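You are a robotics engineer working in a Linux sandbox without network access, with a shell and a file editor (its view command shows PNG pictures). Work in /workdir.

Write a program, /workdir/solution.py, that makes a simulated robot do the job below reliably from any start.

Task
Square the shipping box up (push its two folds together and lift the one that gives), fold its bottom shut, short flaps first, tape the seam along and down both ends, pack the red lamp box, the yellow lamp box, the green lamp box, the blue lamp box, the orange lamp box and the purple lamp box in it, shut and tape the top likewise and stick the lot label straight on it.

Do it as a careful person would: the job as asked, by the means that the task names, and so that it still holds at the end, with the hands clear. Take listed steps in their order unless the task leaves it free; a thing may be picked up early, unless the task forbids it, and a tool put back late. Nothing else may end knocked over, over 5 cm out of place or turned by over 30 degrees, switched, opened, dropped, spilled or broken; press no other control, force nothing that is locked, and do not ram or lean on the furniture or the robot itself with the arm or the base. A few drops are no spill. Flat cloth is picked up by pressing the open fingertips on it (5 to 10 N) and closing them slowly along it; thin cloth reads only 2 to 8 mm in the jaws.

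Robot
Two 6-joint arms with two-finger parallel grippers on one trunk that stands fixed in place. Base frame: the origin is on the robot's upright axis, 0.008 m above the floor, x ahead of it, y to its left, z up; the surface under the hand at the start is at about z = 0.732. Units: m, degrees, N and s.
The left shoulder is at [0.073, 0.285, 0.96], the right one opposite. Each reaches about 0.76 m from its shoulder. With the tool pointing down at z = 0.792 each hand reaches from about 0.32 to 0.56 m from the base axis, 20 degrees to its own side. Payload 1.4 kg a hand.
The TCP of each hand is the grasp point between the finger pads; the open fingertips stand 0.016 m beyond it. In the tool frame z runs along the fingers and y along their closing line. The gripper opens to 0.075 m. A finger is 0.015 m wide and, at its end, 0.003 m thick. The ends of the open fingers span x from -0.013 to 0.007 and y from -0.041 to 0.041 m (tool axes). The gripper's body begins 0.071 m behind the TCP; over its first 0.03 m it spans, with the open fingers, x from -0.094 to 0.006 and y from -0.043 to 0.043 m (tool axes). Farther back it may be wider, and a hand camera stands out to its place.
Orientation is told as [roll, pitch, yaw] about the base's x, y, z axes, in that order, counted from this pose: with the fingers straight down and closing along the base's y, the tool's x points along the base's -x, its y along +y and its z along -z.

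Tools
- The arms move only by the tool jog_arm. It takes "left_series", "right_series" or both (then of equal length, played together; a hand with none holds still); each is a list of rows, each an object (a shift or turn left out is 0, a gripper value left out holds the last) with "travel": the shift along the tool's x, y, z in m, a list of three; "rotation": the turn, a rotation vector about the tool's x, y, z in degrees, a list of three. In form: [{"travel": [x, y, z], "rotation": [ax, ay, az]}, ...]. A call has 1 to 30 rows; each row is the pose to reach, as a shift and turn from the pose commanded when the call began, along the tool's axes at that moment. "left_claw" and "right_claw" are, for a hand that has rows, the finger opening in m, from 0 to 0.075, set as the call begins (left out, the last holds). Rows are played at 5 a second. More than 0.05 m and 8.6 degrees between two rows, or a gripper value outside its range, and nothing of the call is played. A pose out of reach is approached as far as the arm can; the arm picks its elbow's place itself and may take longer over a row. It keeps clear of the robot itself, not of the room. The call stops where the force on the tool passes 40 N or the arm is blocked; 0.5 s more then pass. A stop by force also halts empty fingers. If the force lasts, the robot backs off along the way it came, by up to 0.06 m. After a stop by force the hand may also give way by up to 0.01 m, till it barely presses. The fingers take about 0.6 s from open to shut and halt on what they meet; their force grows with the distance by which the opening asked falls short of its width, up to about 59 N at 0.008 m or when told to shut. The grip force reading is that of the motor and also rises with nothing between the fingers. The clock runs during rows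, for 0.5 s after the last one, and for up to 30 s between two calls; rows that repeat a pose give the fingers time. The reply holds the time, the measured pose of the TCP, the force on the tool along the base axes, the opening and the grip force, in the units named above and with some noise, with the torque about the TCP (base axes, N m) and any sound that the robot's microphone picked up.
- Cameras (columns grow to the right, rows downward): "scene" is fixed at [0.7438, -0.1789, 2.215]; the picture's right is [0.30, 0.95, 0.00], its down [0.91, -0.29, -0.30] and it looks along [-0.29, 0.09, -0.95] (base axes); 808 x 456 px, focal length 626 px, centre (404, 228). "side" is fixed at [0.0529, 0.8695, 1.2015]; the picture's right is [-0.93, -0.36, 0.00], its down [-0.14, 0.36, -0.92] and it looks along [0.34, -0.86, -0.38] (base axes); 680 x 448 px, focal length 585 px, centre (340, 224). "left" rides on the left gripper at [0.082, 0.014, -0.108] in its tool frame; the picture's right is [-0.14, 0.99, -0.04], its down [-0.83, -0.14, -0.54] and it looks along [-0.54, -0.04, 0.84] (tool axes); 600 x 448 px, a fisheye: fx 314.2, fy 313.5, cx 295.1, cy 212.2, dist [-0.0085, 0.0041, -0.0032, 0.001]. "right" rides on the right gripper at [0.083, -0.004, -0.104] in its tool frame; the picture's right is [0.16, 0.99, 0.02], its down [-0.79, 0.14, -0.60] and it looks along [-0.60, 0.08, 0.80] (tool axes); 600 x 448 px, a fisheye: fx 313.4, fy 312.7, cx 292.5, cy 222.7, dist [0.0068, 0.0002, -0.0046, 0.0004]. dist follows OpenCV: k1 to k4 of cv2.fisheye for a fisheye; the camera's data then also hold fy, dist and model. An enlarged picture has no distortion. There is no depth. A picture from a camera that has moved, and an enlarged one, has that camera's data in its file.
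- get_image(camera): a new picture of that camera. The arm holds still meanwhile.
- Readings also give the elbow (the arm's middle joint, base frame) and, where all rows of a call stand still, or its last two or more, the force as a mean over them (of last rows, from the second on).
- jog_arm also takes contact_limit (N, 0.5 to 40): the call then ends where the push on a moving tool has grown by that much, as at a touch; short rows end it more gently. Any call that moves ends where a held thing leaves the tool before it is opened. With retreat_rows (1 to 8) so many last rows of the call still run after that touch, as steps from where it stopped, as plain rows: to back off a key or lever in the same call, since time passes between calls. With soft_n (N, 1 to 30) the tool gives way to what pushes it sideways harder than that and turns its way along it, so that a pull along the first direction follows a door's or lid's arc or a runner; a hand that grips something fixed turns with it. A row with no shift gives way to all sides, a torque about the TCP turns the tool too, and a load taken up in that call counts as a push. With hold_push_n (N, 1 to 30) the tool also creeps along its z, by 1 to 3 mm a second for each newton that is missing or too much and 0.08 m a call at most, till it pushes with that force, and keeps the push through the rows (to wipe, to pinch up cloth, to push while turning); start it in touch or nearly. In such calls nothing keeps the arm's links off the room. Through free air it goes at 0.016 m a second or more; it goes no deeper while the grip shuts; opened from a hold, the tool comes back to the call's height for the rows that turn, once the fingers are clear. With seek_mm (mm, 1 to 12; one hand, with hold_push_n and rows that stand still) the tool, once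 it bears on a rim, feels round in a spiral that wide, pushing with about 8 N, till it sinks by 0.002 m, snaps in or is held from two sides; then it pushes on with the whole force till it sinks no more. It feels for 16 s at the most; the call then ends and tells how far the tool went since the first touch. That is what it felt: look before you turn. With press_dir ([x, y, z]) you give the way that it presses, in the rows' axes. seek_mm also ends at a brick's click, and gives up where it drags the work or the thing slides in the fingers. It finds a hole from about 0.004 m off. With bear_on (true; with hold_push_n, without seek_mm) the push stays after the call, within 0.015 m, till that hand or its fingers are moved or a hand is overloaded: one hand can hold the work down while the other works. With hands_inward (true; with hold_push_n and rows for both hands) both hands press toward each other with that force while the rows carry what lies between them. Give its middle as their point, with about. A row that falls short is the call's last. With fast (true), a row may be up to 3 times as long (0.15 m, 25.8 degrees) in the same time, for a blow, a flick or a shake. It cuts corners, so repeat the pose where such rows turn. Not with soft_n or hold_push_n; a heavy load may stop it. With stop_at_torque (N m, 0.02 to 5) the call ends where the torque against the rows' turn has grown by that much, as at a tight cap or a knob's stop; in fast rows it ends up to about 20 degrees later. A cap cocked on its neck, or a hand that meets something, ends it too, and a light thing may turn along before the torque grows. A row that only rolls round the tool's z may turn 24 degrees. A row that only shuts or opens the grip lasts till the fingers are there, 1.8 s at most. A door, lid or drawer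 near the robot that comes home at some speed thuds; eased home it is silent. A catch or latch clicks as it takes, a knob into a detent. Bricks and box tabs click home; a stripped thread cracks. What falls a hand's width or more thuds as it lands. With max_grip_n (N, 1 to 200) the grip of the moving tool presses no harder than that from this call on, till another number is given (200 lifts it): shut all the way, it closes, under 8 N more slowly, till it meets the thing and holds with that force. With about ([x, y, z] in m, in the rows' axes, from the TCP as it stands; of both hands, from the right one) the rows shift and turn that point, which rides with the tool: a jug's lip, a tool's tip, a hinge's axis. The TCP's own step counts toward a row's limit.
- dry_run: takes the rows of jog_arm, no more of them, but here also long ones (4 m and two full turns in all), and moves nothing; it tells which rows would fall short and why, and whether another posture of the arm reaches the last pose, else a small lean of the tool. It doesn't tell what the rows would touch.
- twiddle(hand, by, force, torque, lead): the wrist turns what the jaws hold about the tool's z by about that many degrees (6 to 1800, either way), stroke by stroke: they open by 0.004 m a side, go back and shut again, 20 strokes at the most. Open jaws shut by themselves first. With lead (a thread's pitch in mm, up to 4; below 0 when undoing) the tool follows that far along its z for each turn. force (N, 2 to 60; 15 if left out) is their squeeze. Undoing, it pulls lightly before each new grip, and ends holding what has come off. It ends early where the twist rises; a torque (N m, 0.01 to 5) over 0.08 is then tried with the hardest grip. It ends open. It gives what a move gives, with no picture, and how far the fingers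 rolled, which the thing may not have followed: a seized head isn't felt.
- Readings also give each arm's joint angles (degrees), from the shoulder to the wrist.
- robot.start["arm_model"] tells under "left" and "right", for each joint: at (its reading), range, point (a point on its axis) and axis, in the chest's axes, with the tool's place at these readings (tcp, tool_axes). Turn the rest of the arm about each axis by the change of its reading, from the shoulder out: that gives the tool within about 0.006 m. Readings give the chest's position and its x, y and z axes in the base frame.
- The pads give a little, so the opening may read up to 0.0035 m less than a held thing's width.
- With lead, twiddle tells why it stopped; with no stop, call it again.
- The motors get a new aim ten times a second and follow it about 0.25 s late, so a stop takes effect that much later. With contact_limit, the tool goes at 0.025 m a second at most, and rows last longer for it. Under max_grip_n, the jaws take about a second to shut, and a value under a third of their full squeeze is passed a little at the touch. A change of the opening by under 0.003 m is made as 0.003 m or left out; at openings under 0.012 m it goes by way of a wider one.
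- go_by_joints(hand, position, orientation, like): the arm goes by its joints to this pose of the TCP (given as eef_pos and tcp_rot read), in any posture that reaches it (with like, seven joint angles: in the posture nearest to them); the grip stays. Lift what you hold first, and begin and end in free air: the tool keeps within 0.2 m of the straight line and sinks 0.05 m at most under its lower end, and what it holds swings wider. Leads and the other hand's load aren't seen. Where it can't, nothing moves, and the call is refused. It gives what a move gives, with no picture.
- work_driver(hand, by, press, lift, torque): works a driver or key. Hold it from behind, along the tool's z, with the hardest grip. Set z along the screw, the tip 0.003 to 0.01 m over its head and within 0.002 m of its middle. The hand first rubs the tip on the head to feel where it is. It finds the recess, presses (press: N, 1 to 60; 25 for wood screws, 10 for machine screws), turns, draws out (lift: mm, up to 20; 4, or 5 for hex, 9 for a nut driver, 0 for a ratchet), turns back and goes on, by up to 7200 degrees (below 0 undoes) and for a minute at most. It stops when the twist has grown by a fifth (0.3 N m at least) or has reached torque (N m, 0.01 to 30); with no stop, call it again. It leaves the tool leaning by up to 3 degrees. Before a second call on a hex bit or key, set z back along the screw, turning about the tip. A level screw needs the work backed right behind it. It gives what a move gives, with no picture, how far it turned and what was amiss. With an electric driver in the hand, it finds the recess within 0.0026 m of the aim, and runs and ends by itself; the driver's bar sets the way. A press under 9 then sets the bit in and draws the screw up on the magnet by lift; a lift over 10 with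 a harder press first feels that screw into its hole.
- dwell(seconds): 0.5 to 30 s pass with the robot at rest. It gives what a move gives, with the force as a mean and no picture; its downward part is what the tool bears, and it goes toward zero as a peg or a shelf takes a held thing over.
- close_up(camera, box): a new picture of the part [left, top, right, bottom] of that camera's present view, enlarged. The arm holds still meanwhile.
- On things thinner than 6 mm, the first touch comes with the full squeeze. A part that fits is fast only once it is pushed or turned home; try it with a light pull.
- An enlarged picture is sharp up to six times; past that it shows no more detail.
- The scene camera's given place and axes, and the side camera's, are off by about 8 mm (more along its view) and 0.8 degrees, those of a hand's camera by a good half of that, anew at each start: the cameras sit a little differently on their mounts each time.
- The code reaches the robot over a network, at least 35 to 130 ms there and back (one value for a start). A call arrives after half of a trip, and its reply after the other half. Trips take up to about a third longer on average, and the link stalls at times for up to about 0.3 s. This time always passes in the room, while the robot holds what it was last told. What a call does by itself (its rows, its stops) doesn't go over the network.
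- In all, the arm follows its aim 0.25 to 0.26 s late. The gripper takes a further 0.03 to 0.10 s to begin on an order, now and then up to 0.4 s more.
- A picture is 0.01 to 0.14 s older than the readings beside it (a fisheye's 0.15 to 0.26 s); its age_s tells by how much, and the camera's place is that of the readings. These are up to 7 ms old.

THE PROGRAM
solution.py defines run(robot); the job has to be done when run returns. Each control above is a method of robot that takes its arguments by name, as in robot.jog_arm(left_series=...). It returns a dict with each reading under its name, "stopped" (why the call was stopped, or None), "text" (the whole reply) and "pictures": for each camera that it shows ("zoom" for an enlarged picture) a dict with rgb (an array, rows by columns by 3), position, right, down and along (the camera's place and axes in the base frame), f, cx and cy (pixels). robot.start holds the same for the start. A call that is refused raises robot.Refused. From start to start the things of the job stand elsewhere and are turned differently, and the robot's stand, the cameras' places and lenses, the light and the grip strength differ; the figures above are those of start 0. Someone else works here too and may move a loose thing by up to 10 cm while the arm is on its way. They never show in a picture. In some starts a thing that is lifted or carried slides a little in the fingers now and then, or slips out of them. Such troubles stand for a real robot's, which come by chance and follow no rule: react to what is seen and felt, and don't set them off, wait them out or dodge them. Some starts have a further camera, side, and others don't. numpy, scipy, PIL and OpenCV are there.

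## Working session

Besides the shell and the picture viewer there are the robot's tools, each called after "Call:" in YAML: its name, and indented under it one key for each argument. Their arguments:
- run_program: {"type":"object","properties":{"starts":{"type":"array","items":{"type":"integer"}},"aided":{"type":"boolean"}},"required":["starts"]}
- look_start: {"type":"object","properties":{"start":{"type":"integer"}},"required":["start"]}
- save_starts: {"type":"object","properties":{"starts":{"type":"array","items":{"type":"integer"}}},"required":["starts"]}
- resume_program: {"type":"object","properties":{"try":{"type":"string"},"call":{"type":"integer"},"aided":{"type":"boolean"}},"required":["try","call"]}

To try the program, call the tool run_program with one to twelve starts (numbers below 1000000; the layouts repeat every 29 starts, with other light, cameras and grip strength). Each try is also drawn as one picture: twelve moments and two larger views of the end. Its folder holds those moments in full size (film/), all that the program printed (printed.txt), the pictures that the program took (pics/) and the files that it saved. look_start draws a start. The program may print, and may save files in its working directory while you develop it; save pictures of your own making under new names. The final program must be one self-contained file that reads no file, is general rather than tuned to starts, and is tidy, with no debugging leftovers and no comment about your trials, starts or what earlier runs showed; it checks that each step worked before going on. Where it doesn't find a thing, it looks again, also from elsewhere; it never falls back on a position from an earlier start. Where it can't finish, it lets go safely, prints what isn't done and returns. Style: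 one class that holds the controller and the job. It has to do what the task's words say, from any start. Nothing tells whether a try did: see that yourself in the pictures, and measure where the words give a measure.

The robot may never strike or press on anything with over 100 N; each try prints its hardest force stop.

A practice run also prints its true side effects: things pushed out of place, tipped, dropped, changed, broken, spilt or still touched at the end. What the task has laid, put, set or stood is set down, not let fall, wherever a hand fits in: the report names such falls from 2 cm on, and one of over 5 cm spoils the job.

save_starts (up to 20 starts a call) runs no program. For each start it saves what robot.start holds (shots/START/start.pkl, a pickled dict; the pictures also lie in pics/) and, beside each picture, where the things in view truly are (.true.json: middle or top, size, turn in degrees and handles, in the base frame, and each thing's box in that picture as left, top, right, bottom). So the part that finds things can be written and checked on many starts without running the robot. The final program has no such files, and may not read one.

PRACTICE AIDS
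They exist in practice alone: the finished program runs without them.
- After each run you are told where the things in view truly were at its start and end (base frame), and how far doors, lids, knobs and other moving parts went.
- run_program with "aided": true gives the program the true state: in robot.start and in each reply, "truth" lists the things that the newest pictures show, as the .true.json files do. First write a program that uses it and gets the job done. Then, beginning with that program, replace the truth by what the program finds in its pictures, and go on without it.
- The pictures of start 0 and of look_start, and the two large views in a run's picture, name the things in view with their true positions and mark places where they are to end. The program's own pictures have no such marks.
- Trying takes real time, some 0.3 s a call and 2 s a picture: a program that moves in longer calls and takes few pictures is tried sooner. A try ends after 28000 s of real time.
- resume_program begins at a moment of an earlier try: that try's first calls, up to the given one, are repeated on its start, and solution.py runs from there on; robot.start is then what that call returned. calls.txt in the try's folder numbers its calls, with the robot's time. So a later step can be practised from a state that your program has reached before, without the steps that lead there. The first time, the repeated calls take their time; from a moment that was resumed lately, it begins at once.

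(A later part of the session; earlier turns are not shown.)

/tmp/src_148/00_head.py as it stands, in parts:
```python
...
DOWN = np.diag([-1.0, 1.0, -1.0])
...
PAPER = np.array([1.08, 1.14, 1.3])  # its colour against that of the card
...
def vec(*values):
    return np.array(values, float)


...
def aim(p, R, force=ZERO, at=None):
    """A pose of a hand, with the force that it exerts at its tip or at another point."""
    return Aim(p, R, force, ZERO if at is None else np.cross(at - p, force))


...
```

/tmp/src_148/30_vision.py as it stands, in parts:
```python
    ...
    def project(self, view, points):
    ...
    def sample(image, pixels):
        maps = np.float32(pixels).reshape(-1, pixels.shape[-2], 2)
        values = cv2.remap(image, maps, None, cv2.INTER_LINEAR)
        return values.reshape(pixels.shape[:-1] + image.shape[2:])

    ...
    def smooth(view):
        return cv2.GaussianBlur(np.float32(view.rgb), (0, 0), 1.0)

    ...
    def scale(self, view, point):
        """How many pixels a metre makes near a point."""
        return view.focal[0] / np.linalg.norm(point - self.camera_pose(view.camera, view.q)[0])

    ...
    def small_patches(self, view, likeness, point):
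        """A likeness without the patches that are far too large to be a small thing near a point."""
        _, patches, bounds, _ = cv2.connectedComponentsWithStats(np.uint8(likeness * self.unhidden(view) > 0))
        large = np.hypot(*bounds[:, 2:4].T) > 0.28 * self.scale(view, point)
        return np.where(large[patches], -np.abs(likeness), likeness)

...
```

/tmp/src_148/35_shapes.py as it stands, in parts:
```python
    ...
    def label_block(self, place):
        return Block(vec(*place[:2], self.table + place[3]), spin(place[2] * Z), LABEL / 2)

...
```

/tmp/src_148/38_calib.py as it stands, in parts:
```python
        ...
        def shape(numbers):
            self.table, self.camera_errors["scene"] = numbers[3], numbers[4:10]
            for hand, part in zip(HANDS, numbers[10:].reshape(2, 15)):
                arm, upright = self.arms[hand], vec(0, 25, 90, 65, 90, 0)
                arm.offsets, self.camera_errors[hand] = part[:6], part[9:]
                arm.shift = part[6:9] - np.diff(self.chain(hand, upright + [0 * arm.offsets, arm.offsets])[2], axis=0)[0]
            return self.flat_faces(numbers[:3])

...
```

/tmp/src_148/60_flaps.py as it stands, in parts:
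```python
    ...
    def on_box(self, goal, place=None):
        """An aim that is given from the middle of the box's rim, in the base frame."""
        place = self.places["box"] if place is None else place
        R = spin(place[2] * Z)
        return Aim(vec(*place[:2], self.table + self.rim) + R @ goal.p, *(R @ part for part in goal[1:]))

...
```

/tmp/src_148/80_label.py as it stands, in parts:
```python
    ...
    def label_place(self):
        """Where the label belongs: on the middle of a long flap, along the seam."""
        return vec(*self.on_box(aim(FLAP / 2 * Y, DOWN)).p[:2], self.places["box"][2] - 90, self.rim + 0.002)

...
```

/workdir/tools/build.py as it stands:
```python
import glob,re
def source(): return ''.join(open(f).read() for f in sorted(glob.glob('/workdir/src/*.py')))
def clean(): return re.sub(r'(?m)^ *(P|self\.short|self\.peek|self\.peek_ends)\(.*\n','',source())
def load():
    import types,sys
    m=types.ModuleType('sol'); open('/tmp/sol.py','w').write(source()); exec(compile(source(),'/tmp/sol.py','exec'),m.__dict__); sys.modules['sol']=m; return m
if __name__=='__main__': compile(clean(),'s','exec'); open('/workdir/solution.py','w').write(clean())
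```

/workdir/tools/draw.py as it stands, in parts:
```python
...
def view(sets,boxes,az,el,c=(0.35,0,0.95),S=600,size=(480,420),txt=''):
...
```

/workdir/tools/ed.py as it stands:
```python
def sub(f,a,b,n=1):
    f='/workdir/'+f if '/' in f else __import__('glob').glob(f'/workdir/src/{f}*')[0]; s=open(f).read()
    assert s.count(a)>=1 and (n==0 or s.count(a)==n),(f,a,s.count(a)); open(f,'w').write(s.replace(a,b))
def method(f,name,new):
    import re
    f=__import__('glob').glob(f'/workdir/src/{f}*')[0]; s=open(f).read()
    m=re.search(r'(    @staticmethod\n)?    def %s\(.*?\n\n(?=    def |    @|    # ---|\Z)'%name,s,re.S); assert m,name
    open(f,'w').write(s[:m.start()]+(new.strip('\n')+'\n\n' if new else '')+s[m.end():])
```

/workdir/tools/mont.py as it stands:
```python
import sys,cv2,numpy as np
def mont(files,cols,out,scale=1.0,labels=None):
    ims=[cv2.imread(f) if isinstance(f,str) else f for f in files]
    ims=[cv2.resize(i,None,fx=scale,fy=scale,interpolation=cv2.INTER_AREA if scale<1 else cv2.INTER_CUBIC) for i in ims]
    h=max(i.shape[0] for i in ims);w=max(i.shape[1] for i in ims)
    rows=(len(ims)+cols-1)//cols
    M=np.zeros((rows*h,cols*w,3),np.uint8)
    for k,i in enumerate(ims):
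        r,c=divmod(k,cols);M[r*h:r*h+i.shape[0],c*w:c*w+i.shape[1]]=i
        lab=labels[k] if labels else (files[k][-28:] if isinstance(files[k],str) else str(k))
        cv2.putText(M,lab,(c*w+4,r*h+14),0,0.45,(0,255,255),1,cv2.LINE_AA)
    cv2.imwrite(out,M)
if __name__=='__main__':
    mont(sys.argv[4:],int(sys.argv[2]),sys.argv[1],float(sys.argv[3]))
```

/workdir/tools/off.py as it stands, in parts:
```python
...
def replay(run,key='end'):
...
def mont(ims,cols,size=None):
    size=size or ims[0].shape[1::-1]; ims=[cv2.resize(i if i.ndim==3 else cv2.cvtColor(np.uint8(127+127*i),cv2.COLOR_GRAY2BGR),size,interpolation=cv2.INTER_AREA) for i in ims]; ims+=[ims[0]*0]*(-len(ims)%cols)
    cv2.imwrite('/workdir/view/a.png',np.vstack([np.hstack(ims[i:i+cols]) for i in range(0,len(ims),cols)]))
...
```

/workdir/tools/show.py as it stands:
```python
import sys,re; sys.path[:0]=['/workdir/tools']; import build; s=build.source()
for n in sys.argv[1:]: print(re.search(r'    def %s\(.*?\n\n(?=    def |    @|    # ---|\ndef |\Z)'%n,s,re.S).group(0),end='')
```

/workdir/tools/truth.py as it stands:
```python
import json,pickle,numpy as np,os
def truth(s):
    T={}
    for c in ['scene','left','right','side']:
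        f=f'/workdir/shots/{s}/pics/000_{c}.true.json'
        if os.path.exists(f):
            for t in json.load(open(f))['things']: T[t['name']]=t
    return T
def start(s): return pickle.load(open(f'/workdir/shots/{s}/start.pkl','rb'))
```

View /workdir/runs/148_start1007/film.png

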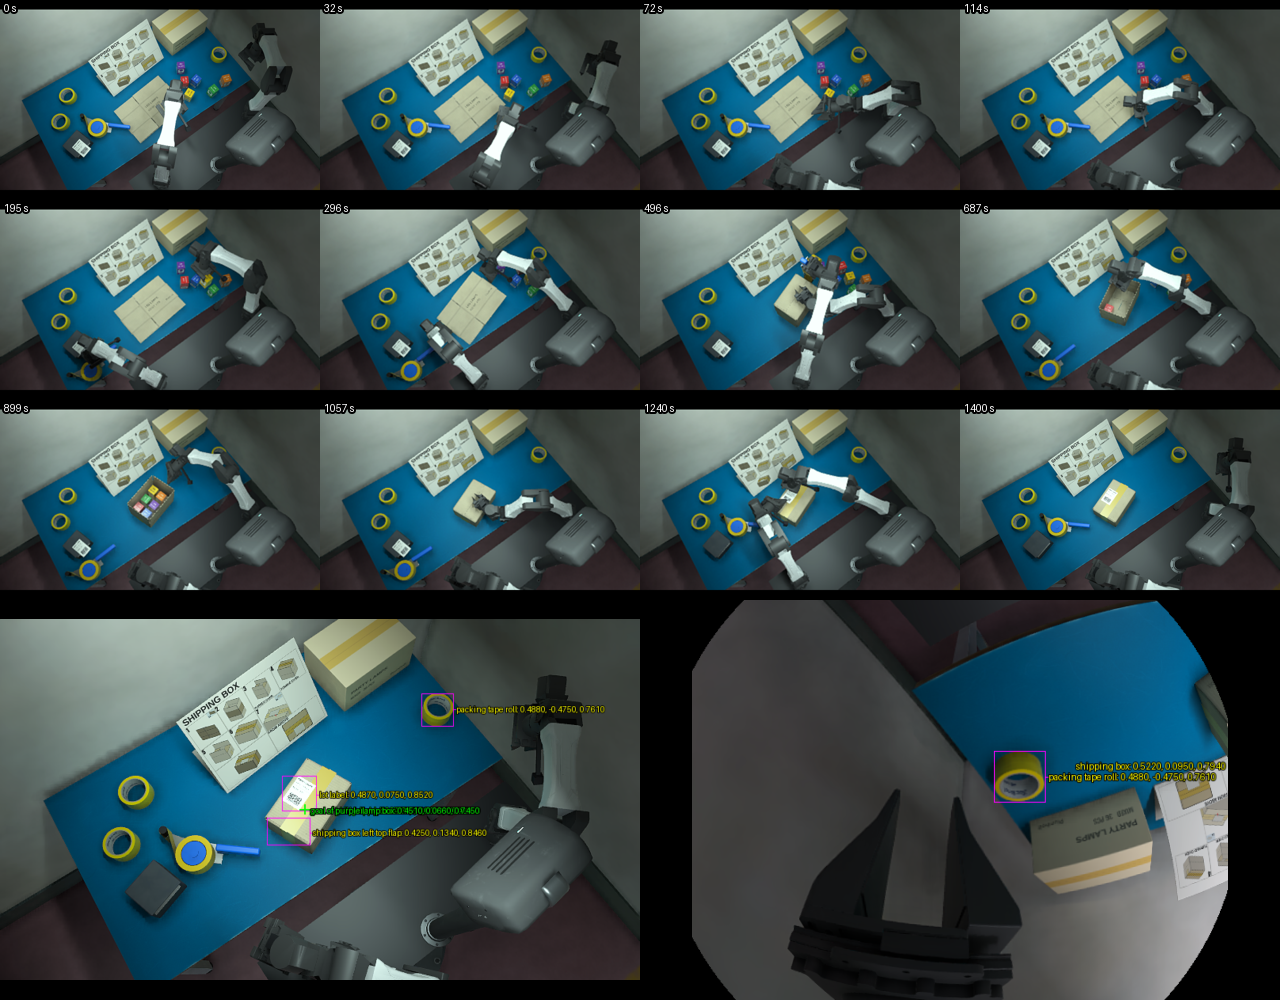

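```bash
cd /workdir; P=runs/148_start1007/pics; ./py tools/mont.py view/a.png 3 0.65 $P/642_zoom.png $P/647_right.png $P/652_right.png $P/656_right.png $P/660_right.png $P/620_zoom.png; ./py tools/show.py likeness smooth shaded_card; grep -n "PAPER\|self.card" src/*.py
```

```text
    def likeness(self, view, colour, tolerance, darkest=0.3):
        """A picture that is 1 where the view has this colour in any light and -1 where it hasn't."""
        rgb = self.smooth(view)
        off = np.linalg.norm(self.tint(rgb) - self.tint(colour), axis=-1) / tolerance
        bright = rgb.sum(-1) / colour.sum() / darkest
        return np.float32(np.clip(3 * np.minimum(1 - off, bright - 1), -1, 1))

    def smooth(view):
        return cv2.GaussianBlur(np.float32(view.rgb), (0, 0), 1.0)

    def shaded_card(self, view):
        """Like likeness, for card that may be taped, or stand in the shade and take on the table's colour."""
        red, green, blue = np.moveaxis(np.log((self.smooth(view) + 1) / self.card[view.camera]), -1, 0)
        margins = (0.41 - np.abs(red - green + 0.19)) / 0.05, (0.43 - np.abs(blue - green + 0.32)) / 0.025
        return np.float32(np.clip(np.minimum(*margins), -1, 1))

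src/00_head.py:53:PAPER = np.array([1.08, 1.14, 1.3])  # its colour against that of the card
src/00_head.py:170:        self.card = {}
src/30_vision.py:93:        red, green, blue = np.moveaxis(np.log((self.smooth(view) + 1) / self.card[view.camera]), -1, 0)
src/30_vision.py:103:        likeness = self.likeness(view, self.card[view.camera] * PAPER, 0.03, 0.45)
src/38_calib.py:29:        rgb = rgb[(np.linalg.norm(self.tint(rgb) - self.tint(self.card[view.camera]), axis=1) < 0.07) & (rgb[:, 0] > 60)]
src/38_calib.py:31:            self.card[view.camera] = np.median(rgb, 0)
src/38_calib.py:32:        return self.likeness(view, self.card[view.camera], 0.028, 0.4)
src/38_calib.py:45:        likenesses = [self.card_likeness(view, middle) for view in views]
src/40_survey.py:7:        self.card = dict.fromkeys(self.lenses, np.median(rgb[rgb.min(1) > 0.55 * rgb.max(1)], 0))
src/40_survey.py:14:        likeness = self.likeness(view, self.card[view.camera], 0.028, 0.4) if flat else self.shaded_card(view)
```

View /workdir/view/a.png

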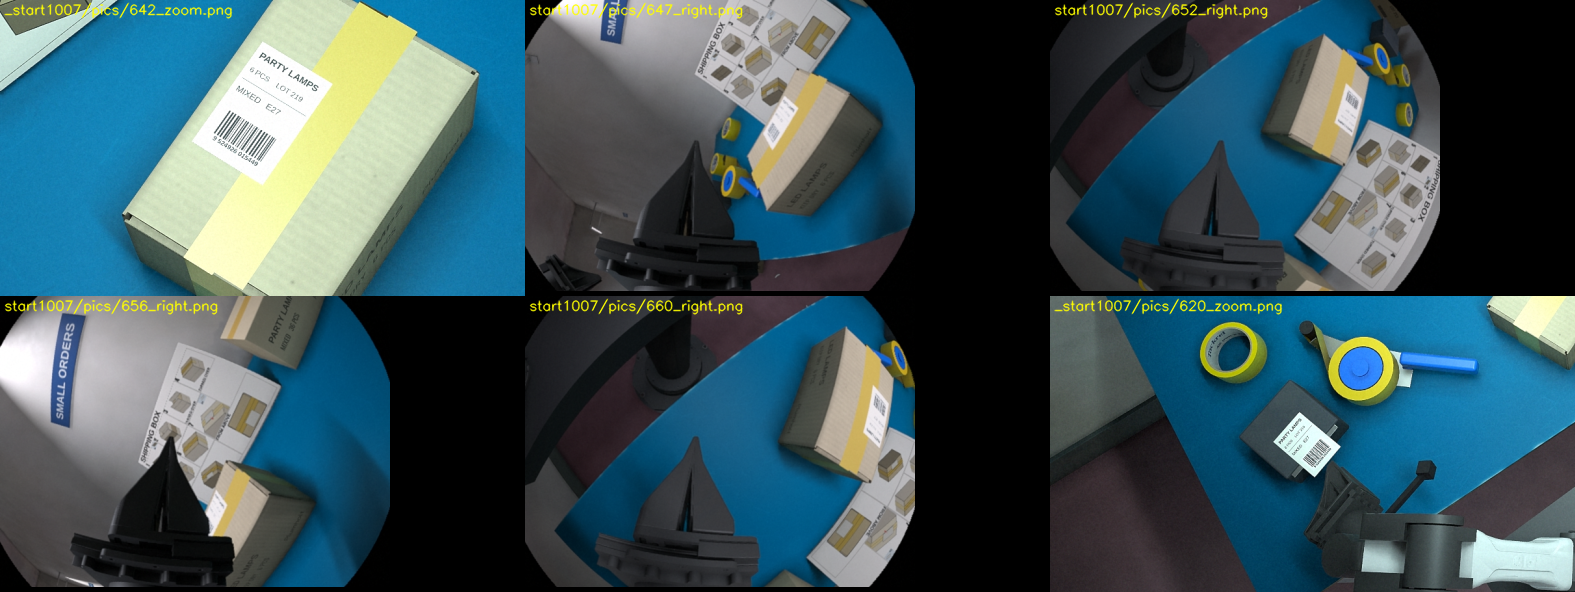

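```bash
cd /workdir; ./py - <<'E'
import cv2,numpy as np
P='runs/148_start1007/pics/'
def px(f,x,y): return cv2.imread(P+f)[y-2:y+3,x-2:x+3,::-1].mean((0,1)).round()
t=lambda c:c/c.sum()
l,c=px('642_zoom.png',400,185),px('642_zoom.png',560,260); f=px('620_zoom.png',int((1293-1050)/.65),int((448-296)/.65))
print(l,c,f,np.linalg.norm(t(l)-t(c*(1.08,1.14,1.3))),np.linalg.norm(t(f)-t(c*(1.08,1.14,1.3))))
E
./py tools/show.py tint viewpoints look; cat tools/late_eval.py
```

```text
[254. 254. 254.] [213. 228. 192.] [202. 232. 227.] 0.029020567542595303 0.008062629312365647
    def tint(rgb):
        """A colour without its brightness."""
        return (rgb + 1) / (rgb + 1).sum(-1, keepdims=True)

    def viewpoints(self, hand, points, count, farthest=0.42, facing=Z):
        """Postures, as unlike each other as can be, from which a hand's camera sees points that face this way."""
        arm = self.arms[hand]
        q = self.random.uniform(np.maximum(arm.low + 5, (-75, -45, 0, -70, 30, -110)),
                                np.minimum(arm.high - 5, (75, 80, 160, 90, 150, 110)), (60000, 6))
        eyes, axes = self.camera_pose(hand, q)
        sight = points.mean(0) - eyes
        seen = (points - eyes[:, None]) @ axes
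        across, down = np.moveaxis(np.degrees(np.arctan2(seen[..., :2], seen[..., 2:])), -1, 0)
        good = ((np.abs(across) < 50) & (down > -40) & (down < 36)).all(1) & (unit(sight) @ facing < -0.6)
        q, distance = q[good], np.linalg.norm(sight[good], axis=1)
        good = (self.clearance(hand, q) > 0.035) & (self.outreach(hand, q) > 0.09)
        q, distance = q[good], distance[good]
        if len(q) < count:
            return q
        q = q[distance <= max(farthest, np.percentile(distance, 40))]
        chosen = [q[np.abs(q - self.joints(hand)).max(1).argmin()]]
        while len(chosen) < count:
            apart = np.linalg.norm((q[:, None] - chosen) * (1, 0.7, 0.7, 1, 1, 0.5), axis=2)
            chosen.append(q[apart.min(1).argmax()])
        return sorted(chosen, key=lambda posture: posture[5])

    def look(self, camera, points=None):
        """A new picture; with points, one that is enlarged round them."""
        if camera in HANDS:
            self.call("dwell", seconds=0.5)
        if points is None:
            return self.view_of(camera, self.call("get_image", camera=camera)["pictures"][camera])
        whole = self.view_of(camera, self.lenses[camera])
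        size = vec(*whole.rgb.shape[1::-1])
        pixels = self.project(whole, np.asarray(points))
        half = size / 2 * np.clip((np.ptp(pixels, axis=0) / size).max(), 1 / 5, 0.9)
        middle = np.clip((pixels.min(0) + pixels.max(0)) / 2, half, size - half)
        box = [int(edge) for edge in (*(middle - half), *(middle + half))]
        return self.view_of(camera, self.call("close_up", camera=camera, box=box)["pictures"]["zoom"])

"""late_eval.py SRC PART: lamp and label finders on the views after the survey"""
import sys; sys.path[:0]=['/workdir/tools']
import build,glob; build.source=lambda:''.join(open(f).read() for f in sorted(glob.glob(sys.argv[1]+'/*.py')))
from off import *
R=[]
for d in sorted(glob.glob('/workdir/runs/14[3-6]_*')):
    run=d.split('/')[-1]; L=pickle.load(open(d+'/log.pkl','rb')); S=L['states']; V=unpack(L['views'])
    if 's1' not in S: continue
    F=sorted([f for f in glob.glob(d+'/pics/*.png') if '/000_' not in f],key=lambda f:int(f.split('/')[-1].split('_')[0]))[-len(V):]
    for v,f in zip(V,F):
        lamp=v.camera=='right' and S.get('s7',1e9)<v.n<S.get('s14',1e9); lab=v.n>S.get('s18',1e9)
        if not(lamp or lab): continue
        b=Dev(SimpleNamespace(start={}),pickle.loads(zlib.decompress(S[v.n]))); v.rgb=cv2.imread(f)[...,::-1].copy(); log=[]
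        for m in ('search','fit'): setattr(b,m,lambda *a,m=m,**k:(lambda r:(log.append(round(float(r[1]),2)),r)[1])(getattr(BoxPacker,m)(b,*a,**k)))
        if lamp:
            k=min(HUES.keys()&b.obstacles.keys(),key=lambda k:np.linalg.norm(b.places[k][:2]-b.pose('right').p[:2])); x=b.truth.get(title(k)); p=b.spot_lamp(k,v,b.places[k],.13)
        else:
            x=b.truth.get('lot label'); z=x['centre'][2]-b.table
            if v.camera!='scene' or np.linalg.norm(b.project(v,vec(*x['centre']))-vec(*v.rgb.shape[1::-1])/2)>120 or z>.125: continue
            k='label' if z<.09 else 'stuck'; p=b.spot_label(v,*((b.places['label'],.13) if z<.09 else (b.label_place(),.04)))
        if not x: continue
        e=None if p is None else round(1000*np.linalg.norm(p[:2]-x['centre'][:2]),1); R.append((k if lab else 'lamp',e,log))
        if e is None or e>9: print(run,k,v.n,e,log,flush=True)
for k in ('lamp','label','stuck'):
    g=[r[2][-2:]+[r[1]] for r in R if r[0]==k and r[1] is not None]; print(k,len(g),np.percentile(g,[0,2,10,50,90],axis=0).T)
```

```bash
cd /workdir; cat > /tmp/ed2.py <<'E'
import sys; sys.path[:0]=['/workdir/tools']
from ed import *
method('30','paper','''
    def paper(self, view, point):
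        """Like likeness, for a label near a point, with its print left out. In strong light it shows pure white."""
        glare = np.clip((self.smooth(view).min(-1) - 243) / 4, -1, 1)
        likeness = np.maximum(glare, self.likeness(view, self.card[view.camera] * PAPER, 0.03, 0.45))
        return cv2.morphologyEx(likeness, cv2.MORPH_CLOSE, np.ones((2 * int(0.007 * self.scale(view, point)) + 1,) * 2))
''')
E
grep -q "glare = " src/30_vision.py || ./py /tmp/ed2.py; sed -e "s/if not(lamp or lab): continue/if not lab: continue/" tools/late_eval.py > /tmp/le.py; (./py /tmp/le.py /tmp/src_148 > /tmp/a1.txt 2>&1 & ./py /tmp/le.py /workdir/src > /tmp/a2.txt 2>&1; wait); cat /tmp/a1.txt /tmp/a2.txt
```

```text
144_start229 stuck 540 None [0.28, 0.24]
144_start232 stuck 509 None [0.77, 0.45]
145_start235 stuck 574 None [0.49, 0.0]
145_start235 stuck 576 None [0.5, 0.0]
145_start235 stuck 580 None [0.37, 0.13]
145_start249 stuck 576 9.1 [0.72, 0.67]
145_start249 stuck 577 9.5 [0.7, 0.7]
Traceback (most recent call last):
  File "/tmp/le.py", line 25, in <module>
    g=[r[2][-2:]+[r[1]] for r in R if r[0]==k and r[1] is not None]; print(k,len(g),np.percentile(g,[0,2,10,50,90],axis=0).T)
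                                                                                    ~~~~~~~~~~~~~^^^^^^^^^^^^^^^^^^^^^^^^^
IndexError: index -1 is out of bounds for axis 0 with size 0
144_start229 stuck 540 None [0.28, 0.18]
144_start232 stuck 509 None [0.77, 0.45]
145_start235 stuck 574 None [0.49, 0.0]
145_start235 stuck 576 None [0.5, 0.0]
145_start235 stuck 580 None [0.37, 0.13]
145_start249 stuck 576 9.1 [0.81, 0.67]
145_start249 stuck 577 9.4 [0.78, 0.68]
Traceback (most recent call last):
  File "/tmp/le.py", line 25, in <module>
    g=[r[2][-2:]+[r[1]] for r in R if r[0]==k and r[1] is not None]; print(k,len(g),np.percentile(g,[0,2,10,50,90],axis=0).T)
                                                                                    ~~~~~~~~~~~~~^^^^^^^^^^^^^^^^^^^^^^^^^
IndexError: index -1 is out of bounds for axis 0 with size 0
```

View /workdir/runs/148_start1003/film.png

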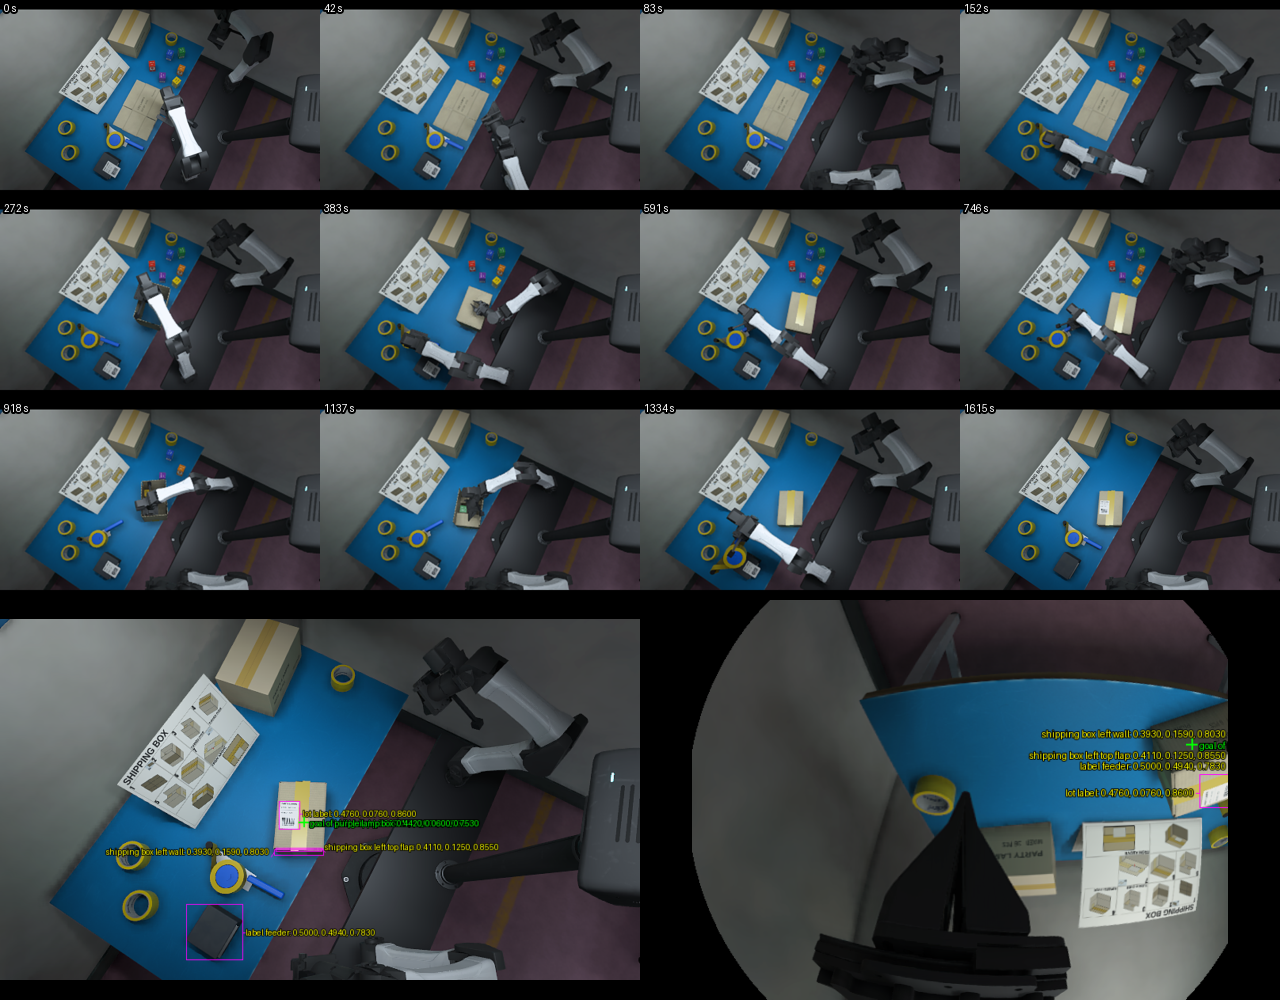

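```bash
cd /workdir; cat src/65_tape.py; ls runs/148_start1003 runs/148_start1003/film; sed -n 200,204p runs/148_start1003/calls.txt | cut -c1-250
```

```text
    # ------------------------------------------------------------------ taping

    def tape_strokes(self, hold, skew=0):
        """The ways of the gun's roller: up the right wall, along the seam, down the left wall, and away to cut.

        It is to lie flat on the end walls, which may stand askew.
        """
        def roller(along, up, lean, force=ZERO, across=0):
            R, point = spin(skew * (up < 0) * Z) @ frame(-Y, mix(lean, X, Z)), vec(along, across, up)
            return aim(point + R @ (hold.p - ROLLER), R @ hold.R, self.firmness * force, point)

        def astride(out, up, force=ZERO):
            inward = mix(45, -Z, -X)
            return aim(vec(LENGTH / 2 + BOARD + out, 0, up) + 0.015 * inward, frame(mix(28, inward, Y), X - Z) @ spin(180 * Z), force)

        def lifted(lean, *off):
            return shifted(self.bar(lean, 0, 0.01, 0.016, 16), vec(*off))

        steeper, end = (6, -0.05) if self.rim == ON_BOTTOM else (0, -0.058)  # the top's tape ends where the bottom's does
        return SimpleNamespace(
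            across=[roller(-0.2, 0.07, 35), roller(0.15, 0.07, 32), roller(0.15, 0, 22)],
            start=[roller(0.145, -0.025, 14), roller(0.138, -0.044, 14), roller(0.126, -0.044, 14)],
            up=[roller(0.114, up, 14, -7.5 * X) for up in (-0.044, end - 0.003, -0.008)],
            onto=[roller(0.127, 0.004, 15), roller(0.118, 0.027, 16)],
            press=[roller(0.09, 0.025, 11), roller(0.087, 0.013, 10)]
            + [roller(along, 0.013, 10, -10 * Z) for along in (0.087, 0.087, 0.097, 0.097, 0.083)],
            onward=[roller(along, 0.013, 10, -10 * Z) for along in (0.072, 0.06)],
            along=[roller(along, 0.013, lean, -8 * Z) for along, lean in ((0.078, 18), (0.06, 22), (0.02, 28), (-0.09, 28))]
            + [roller(-0.09, 0.013, 42, -8 * Z)],
            over=[roller(-0.1, 0.013, 45, -7 * Z), roller(-0.106, 0.016, 48), roller(-0.138, 0.014, 50),
                  roller(-0.138, -0.01, 51), roller(-0.131, -0.025, 52)],
            down=[roller(-0.126, up, 52, 7.5 * X - pull * Z) for up, pull in ((-0.023, 0), (-0.014, 0), (-0.024, 1.5), (end, 1.5))],
            off=[roller(-0.126, end, 52), roller(-0.145, -0.053, 45), roller(-0.16, -0.055, 25)],
            cut=[roller(along, -0.06, 40, across=0.03) for along in (-0.18, -0.2, -0.22, -0.24)],
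            hold=[self.bar(80, 19, swing=13)],
            give_way=[self.bar(82, 0, swing=16), lifted(84, 0, 0, 0), lifted(84 - steeper, -0.01, -0.115, 0),
                      lifted(84 - 2 * steeper, 0.017, -0.124, -0.04)],
            hold_end=[astride(0.025, 0.03), astride(-0.001, 0.004), astride(-0.001, 0, -2 * X - 12 * Z)])

    def taping_ease(self, place, hold):
        """Like ease, for the left hand's reach to both ends and for the right arm's distance from it and from the trunk."""
        def commanded(hand, goal):
            arm, q = self.arms[hand], self.posture(hand, goal)[0]
            return self.balls(hand, q + self.give(hand, q, goal) - arm.offsets, 0.02, False) - (*arm.shift, 0)

        strokes = self.tape_strokes(hold)
        holding, aside, *aims = (self.on_box(goal, place) for goal in (
            strokes.hold[0], strokes.give_way[-1], strokes.start[1], *strokes.up[1:], strokes.press[2], strokes.down[-1]))
        room = min(self.room("left", goal) for goal in aims[1:])
        if room < -6:
            return room
        holder = commanded("right", holding)
        gaps = [ball_gap(commanded("left", goal), holder) for goal in aims[:4]]
        gaps.append(block_gap(commanded("right", aside)[8:], self.obstacles["robot"][0]) + 0.008)
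        return min(1, (room + 3) / 12, (min(gaps) - 0.018) / 0.018)

    def work_place(self):
        """Where the box can best be shut and taped."""
        def score(numbers):
            place = vec(*numbers, 90)
            lane = rod(*(self.on_box(aim(vec(along, 0, -0.06), DOWN), place).p for along in (-0.25, 0.16)), 0.03)
            free = min(1, self.gap(wire(self.standing_box(place)[::3]), apart) / 0.03, self.on_map(self.inland, place) / 0.02 - 4,
                       self.gap(lane, (*apart, "gun")) / 0.005)
            rooms = vec(*(self.room(hand, self.on_box(goal, place)) for hand, goal in hardest))
            taping = min(max(self.taping_ease(place + drift + spread, hold) for hold in self.gun_holds(True))
                         for spread in ((0.004, -0.005, 3, 0), (-0.004, 0.004, -3, 0)))
            return 2 * free + np.minimum(rooms / 10, 0.8).sum() + 2 * taping - np.abs(numbers - (0.435, 0.05, -72)) @ (2, 2, 0.005)

        strokes, apart = self.flap_strokes(), ("carton", "box", "table")
        drift = (-0.002, -0.01, 3, 0) if self.rim == ON_FLAPS else (0.001, -0.018, 9, 0)  # as the flaps are folded
        hardest = [("right", goal) for goal in (self.short_stroke(LEFT_FLAP)[-1], *strokes.both[2::4], strokes.hold[-1])]
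        hardest += [("left", goal) for goal in (*self.short_stroke(RIGHT_FLAP)[2::6], strokes.front[3])]
        return vec(*self.choose(score, [(0.41, 0.5), (-0.05, 0.14), (-88, -60)], 10, 6), 90)

    def nudge_box(self):
        """The right hand pushes the box back to the left, as far as the folding has shifted it out of the tape gun's reach."""
        def ease(by):
            shifts = (vec(*(by + spread) * mix(place[2], X, Y), 0) for spread in (-0.004, 0.004))
            return min(0.3, *(max(self.taping_ease(place - shift, hold) for hold in self.gun_holds(True)) for shift in shifts))

        for _ in range(3):
            place = self.places["box"]
            by = max((0, 0.012, 0.02, 0.03, 0.04), key=lambda by: ease(by) - 20 * by)
            P("   nudge", by, round(ease(0), 2), round(ease(by), 2))
            if not by:
                return
            steps = (0, 0.03), (0, 0.008), (0, 0), (3, 0), (6, 0), (9, 0), (9, -by), (9, -by), (5, -by), (0, -by), (0, 0.03 - by)
            first, *way = (self.end_aims(place, 0, 0.09, *step)["right"] for step in steps)
            self.travel("right", first, 0)
            self.move({"right": way}, 0.006)
            self.follow_box()
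            self.short("nudged")

    def unroll(self, ways):
        """Like work. It tells how often tape was heard to come off the roll, and 0 if it was heard to part."""
        before = len(self.heard)
        self.work(ways, 0.006)
        return self.heard[before:].count("rip") * ("snap" not in self.heard[before:])

    def roller_miss(self):
        """How far the roller stands from its aim, along the box's axes."""
        arm, pose = self.arms["left"], self.pose("left")
        return (pose.p - arm.goal.p + (pose.R - arm.goal.R) @ arm.load.point) @ spin(self.places["box"][2] * Z)

    def roller_height(self):
        pose = self.pose("left")
        return (pose.p + pose.R @ self.arms["left"].load.point)[2] - self.table - self.rim

    def aligned_strokes(self, up=0):
        """The strokes for the present hold: shifted up, and across the seam by what the scene camera sees the roll stand off."""
        def shape(shift):
            return [roll + shift @ spin(self.places["box"][2] * Z).T]

        load, pose = self.arms["left"].load, self.pose("left")
        rim, R = HUB + 0.0545 * mix(np.arange(0, 360, 15)[:, None], X, Y), pose.R @ load.hold.R.T
        roll = pose.p + (np.vstack([rim - 0.024 * Z, rim + 0.024 * Z]) - load.hold.p) @ R.T
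        view = self.look("scene", self.patch(roll.mean(0), 0.12, 0.12, 0.12).reshape(-1, 3))
        view.watched = "left"
        shift, met = self.fit([view], [self.only_hue(view, "yellow")], shape, ZERO, (0.008, 0.008, 0.002), (24, 12, 5))
        P("   roll", (1000 * shift).round(1), round(met, 2), "up", round(1000 * up, 1))
        hold = shifted(load.hold, 1.4 * shift[1] * (met > 0.3) * Z + up * R[2])
        load.point = (ROLLER - hold.p) @ hold.R
        return self.tape_strokes(hold, self.places["box"][3] - 90)

    def roll_on_wall(self, way, holding):
        """Presses the roller on while the right hand backs the box, and rolls it along the wall where that is felt to be.

        It tells whether the tape was heard to stick well down the wall.
        """
        def ramp(goal, shares):
            self.work({"left": [Aim(*goal[:2], share * goal.force, share * goal.moment) for share in shares],
                       "right": [holding._replace(force=holding.force - 0.67 * share * goal.force * X) for share in shares]},
                      claws={"right": min(0.06, self.arms["right"].claw + 0.0035)})  # so that the fingers don't wedge on the box

        ramp(way[0], (0.15, 0.3, 0.3, 0.5, 0.65, 0.8, 1, 1))
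        P("   press", (1000 * self.roller_miss()).round(), (1000 * (self.pose("right").p - self.arms["right"].goal.p) @ spin(self.places["box"][2] * Z)).round(), self.heard.count("rip"))
        place, stuck = self.places["box"], False
        felt = vec(*self.roller_miss()[0] * mix(place[2], X, Y), 0)
        self.note("box", place + felt)
        for goal in self.between({"left": way}, 0.0105, 6, {"left": way[0]})["left"]:
            before = self.roller_height()
            if self.unroll({"left": [goal]}) and (before + self.roller_height()) / 2 < -0.028:
                stuck = True
        ramp(way[-1], (0.8, 0.6, 0.4, 0.2, 0))
        self.note("box", place + felt / 2)
        return stuck

    def bring_gun(self, hold):
        """Brings the gun across the box. If it has slid in the fingers, it is laid down again, and this tells False."""
        if not self.arms["left"].load:
            self.lay_gun_ready(hold)
            if not self.take_gun(hold):
                return False
            across = self.tape_strokes(self.arms["left"].load.hold).across
            self.travel("left", self.on_box(across[0]))
            self.work({"left": across}, 0.03)
        seated = alike(self.present_hold(), self.arms["left"].load.first_hold, 0.004, 4)
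        if not seated:
            self.take_gun_back()
        return seated

    def take_gun_back(self):
        self.work({"left": self.tape_strokes(self.arms["left"].load.hold).across[1::-1]}, 0.03)
        self.set_down("left", self.places["gun"], 0.05)

    def tape_right_end(self, hold):
        """Starts the tape on the right wall and rolls it over the edge. It tells whether the tape stuck all the way."""
        self.insist(partial(self.bring_gun, hold), "the tape gun doesn't stay seated in the fingers", 5)
        strokes, aside = self.aligned_strokes(), 0
        self.work({"left": strokes.start})
        if self.roll_on_wall(strokes.up, strokes.hold[-1]):
            cuts = self.heard.count("snap")
            self.work({"left": strokes.onto}, 0.006)
            for across in (0, 0.004, -0.004):
                stuck = any(self.unroll({"left": [goal._replace(p=goal.p + (across - aside) * Y) for goal in way]})
                            for way in (strokes.press, strokes.onward[:1], strokes.onward[1:]))
                _, aside, above = self.roller_miss()
                if stuck and above > -0.012 and self.heard.count("snap") == cuts:
                    return strokes
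            self.work({"left": strokes.press[1::-1]})
        self.work({"left": [shifted(strokes.across[1], 0.04 * Z), strokes.across[2]]}, 0.015)
        self.follow_box()
        self.firmness = min(1.4, self.firmness + 0.2)
        P("   AGAIN: right end")
        return None

    def hold_right_end(self, strokes):
        """Sets the right fingers astride the box's right edge. It tells whether they rest on it."""
        self.follow_box()
        self.travel("right", self.on_box(strokes.hold_end[0]), 0.032)
        self.work({"right": strokes.hold_end})
        return self.above_aim("right") > -0.03

    def tape_left_end(self):
        """Rolls the tape from the seam's end down the left wall. It tells whether the tape stuck."""
        for spare in (2, 1, 0):
            self.present_hold()
            strokes = self.aligned_strokes(np.clip(1.3 * (self.roller_height() - 0.0065), -0.005, 0.008))
            self.work({"left": strokes.over})
            stuck = self.roll_on_wall(strokes.down, strokes.hold_end[-1])
            if stuck or not spare:
                return stuck
            P("   AGAIN: left end")
            self.firmness = min(1.4, self.firmness + 0.2)
            self.work({"left": [strokes.off[1], *strokes.over[:0:-1], shifted(strokes.along[-1], 0.01 * (X + Z)), strokes.along[-1]]})

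    def cut_tape(self, strokes):
        """Draws the gun off the left wall till its blade is heard to part the tape."""
        cuts = self.heard.count("snap")
        self.work({"left": strokes.off})
        for goal in strokes.cut:
            if self.heard.count("snap") == cuts:
                self.work({"left": [goal]})
        return self.heard.count("snap") > cuts

    def lay_strip(self):
        """Tapes the seam and both ends while the right hand holds the box. It tells whether the strip went on in one piece."""
        def ease(hold):
            return 3 * self.taping_ease(self.places["box"], hold) + max(0, self.gun_ease(self.places["gun"], hold))

        self.stand_back("left")
        self.follow_box()
        hold = max(self.gun_holds(True), key=ease)
        P("   taping ease", self.taping_ease(self.places["box"], hold), hold.R[2, 2])
        P("   gun ease", self.gun_ease(self.places["gun"], hold))
        strokes = self.tape_strokes(hold)
        if np.linalg.norm(self.pose("right").p - self.on_box(strokes.hold[0]).p) > 0.06:
            self.travel("right", self.on_box(strokes.give_way[1]), 0.02)
        self.work({"right": strokes.hold})
        self.follow_box()
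        strokes = self.tape_right_end(hold) or self.tape_right_end(hold)
        if not strokes:
            self.take_gun_back()
            return False
        cuts = self.heard.count("snap")
        self.work({"right": strokes.give_way}, 0.015)
        stuck = self.unroll({"left": strokes.along}) > 3
        self.insist(partial(self.hold_right_end, strokes), "the right hand gets no hold of the box")
        stuck &= self.tape_left_end()
        whole = self.heard[:-2].count("snap") == cuts
        cut = self.cut_tape(strokes)
        self.work({"right": strokes.hold_end[::-1]}, claws={"right": 0.045})
        self.stand_back("right")
        self.set_down("left", self.places["gun"], 0.05)
        self.peek_ends()
        return stuck and whole and cut

runs/148_start1003:
calls.txt
film
film.png
pics
printed.txt
solution.py

runs/148_start1003/film:
00_0s.png
01_42s.png
02_83s.png
03_152s.png
04_272s.png
05_383s.png
06_591s.png
07_746s.png
08_918s.png
09_1137s.png
10_1334s.png
11_1615s.png
200 426.4 s jog_arm
201 433.0 s jog_arm
202 435.4 s jog_arm
203 439.3 s jog_arm
204 440.4 s dwell
```

```bash
cd /workdir; ./py - <<'E'
import cv2,glob,numpy as np
R='runs/148_start1003/'
F=sorted(glob.glob(R+'pics/*.png'),key=lambda f:int(f.split('/')[-1].split('_')[0]))
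F=[f for f in F if 225<int(f.split('/')[-1].split('_')[0])<470 and 'zoom' in f]
print([f.split('/')[-1][:3] for f in F])
ims=[]
for f in F[:22]:
    i=cv2.resize(cv2.imread(f),(384,216),interpolation=cv2.INTER_AREA); cv2.putText(i,f.split('/')[-1][:3],(3,14),0,.5,(0,255,255)); ims.append(i)
for f in ('06_591s','07_746s'):
    i=cv2.imread(R+f'film/{f}.png'); h,w=i.shape[:2]; ims.append(cv2.resize(i[int(h*.4):int(h*.75),int(w*.33):int(w*.68)],(384,216),interpolation=cv2.INTER_CUBIC))
ims+=[ims[0]*0]*(-len(ims)%4)
cv2.imwrite('view/a.png',np.vstack([np.hstack(ims[i:i+4]) for i in range(0,len(ims),4)]))
E
```

```text
['242', '262', '269', '284', '299', '330', '334', '351', '370', '377', '407', '416', '417', '421', '428', '429', '450', '457', '459']
```

View /workdir/view/a.png

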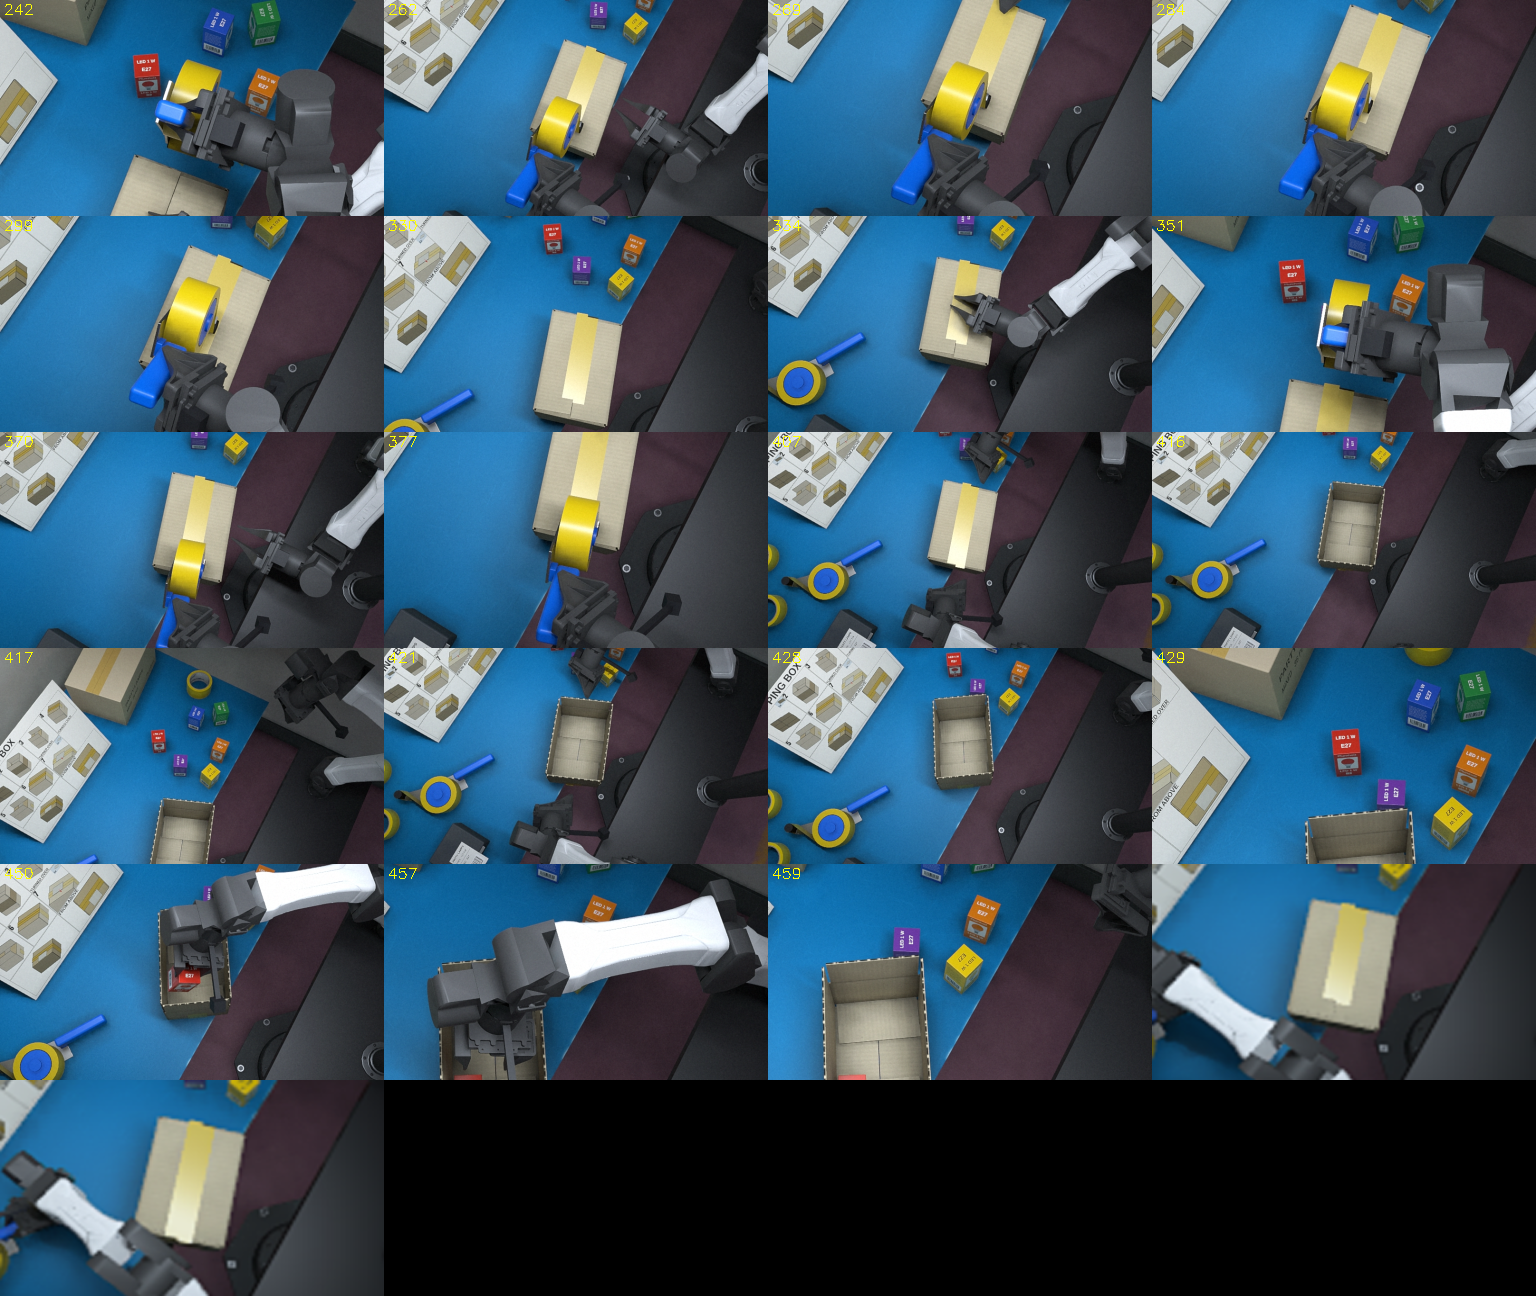

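```bash
cd /workdir; ./py - <<'E'
import sys; sys.path[:0]=['/workdir/tools']
from off import *
ims=[]
for run,n in (('144_start229',540),('144_start232',509),('145_start235',574)):
    b,V=replay(run,n); v=[v for v in V if v.n==n][0]; c=b.label_block(b.label_place()).centre; l=b.paper(v,c)
    ims+=[v.rgb[...,::-1].copy(),l,b.small_patches(v,l,c)]
    print(run,b.card['scene'],b.sample(b.smooth(v),b.project(v,np.array([b.on_box(aim(vec(a,y,0),DOWN)).p for a,y in ((.07,.05),(0,-.05),(0.002,.04))]))).round(),[w.n for w in V if w.n>n])
mont(ims,3,(400,226))
E
```

```text
144_start229 [169.1437 190.9626 177.7945] [[194. 218. 205.]
 [192. 219. 203.]
 [235. 254. 254.]] []
144_start232 [175.1684 179.6493 156.8026] [[202. 207. 182.]
 [203. 208. 183.]
 [251. 255. 255.]] []
145_start235 [144.5771 157.9526 153.9559] [[156. 172. 169.]
 [  0.   0.   0.]
 [223. 249. 249.]] [576, 579, 580]
```

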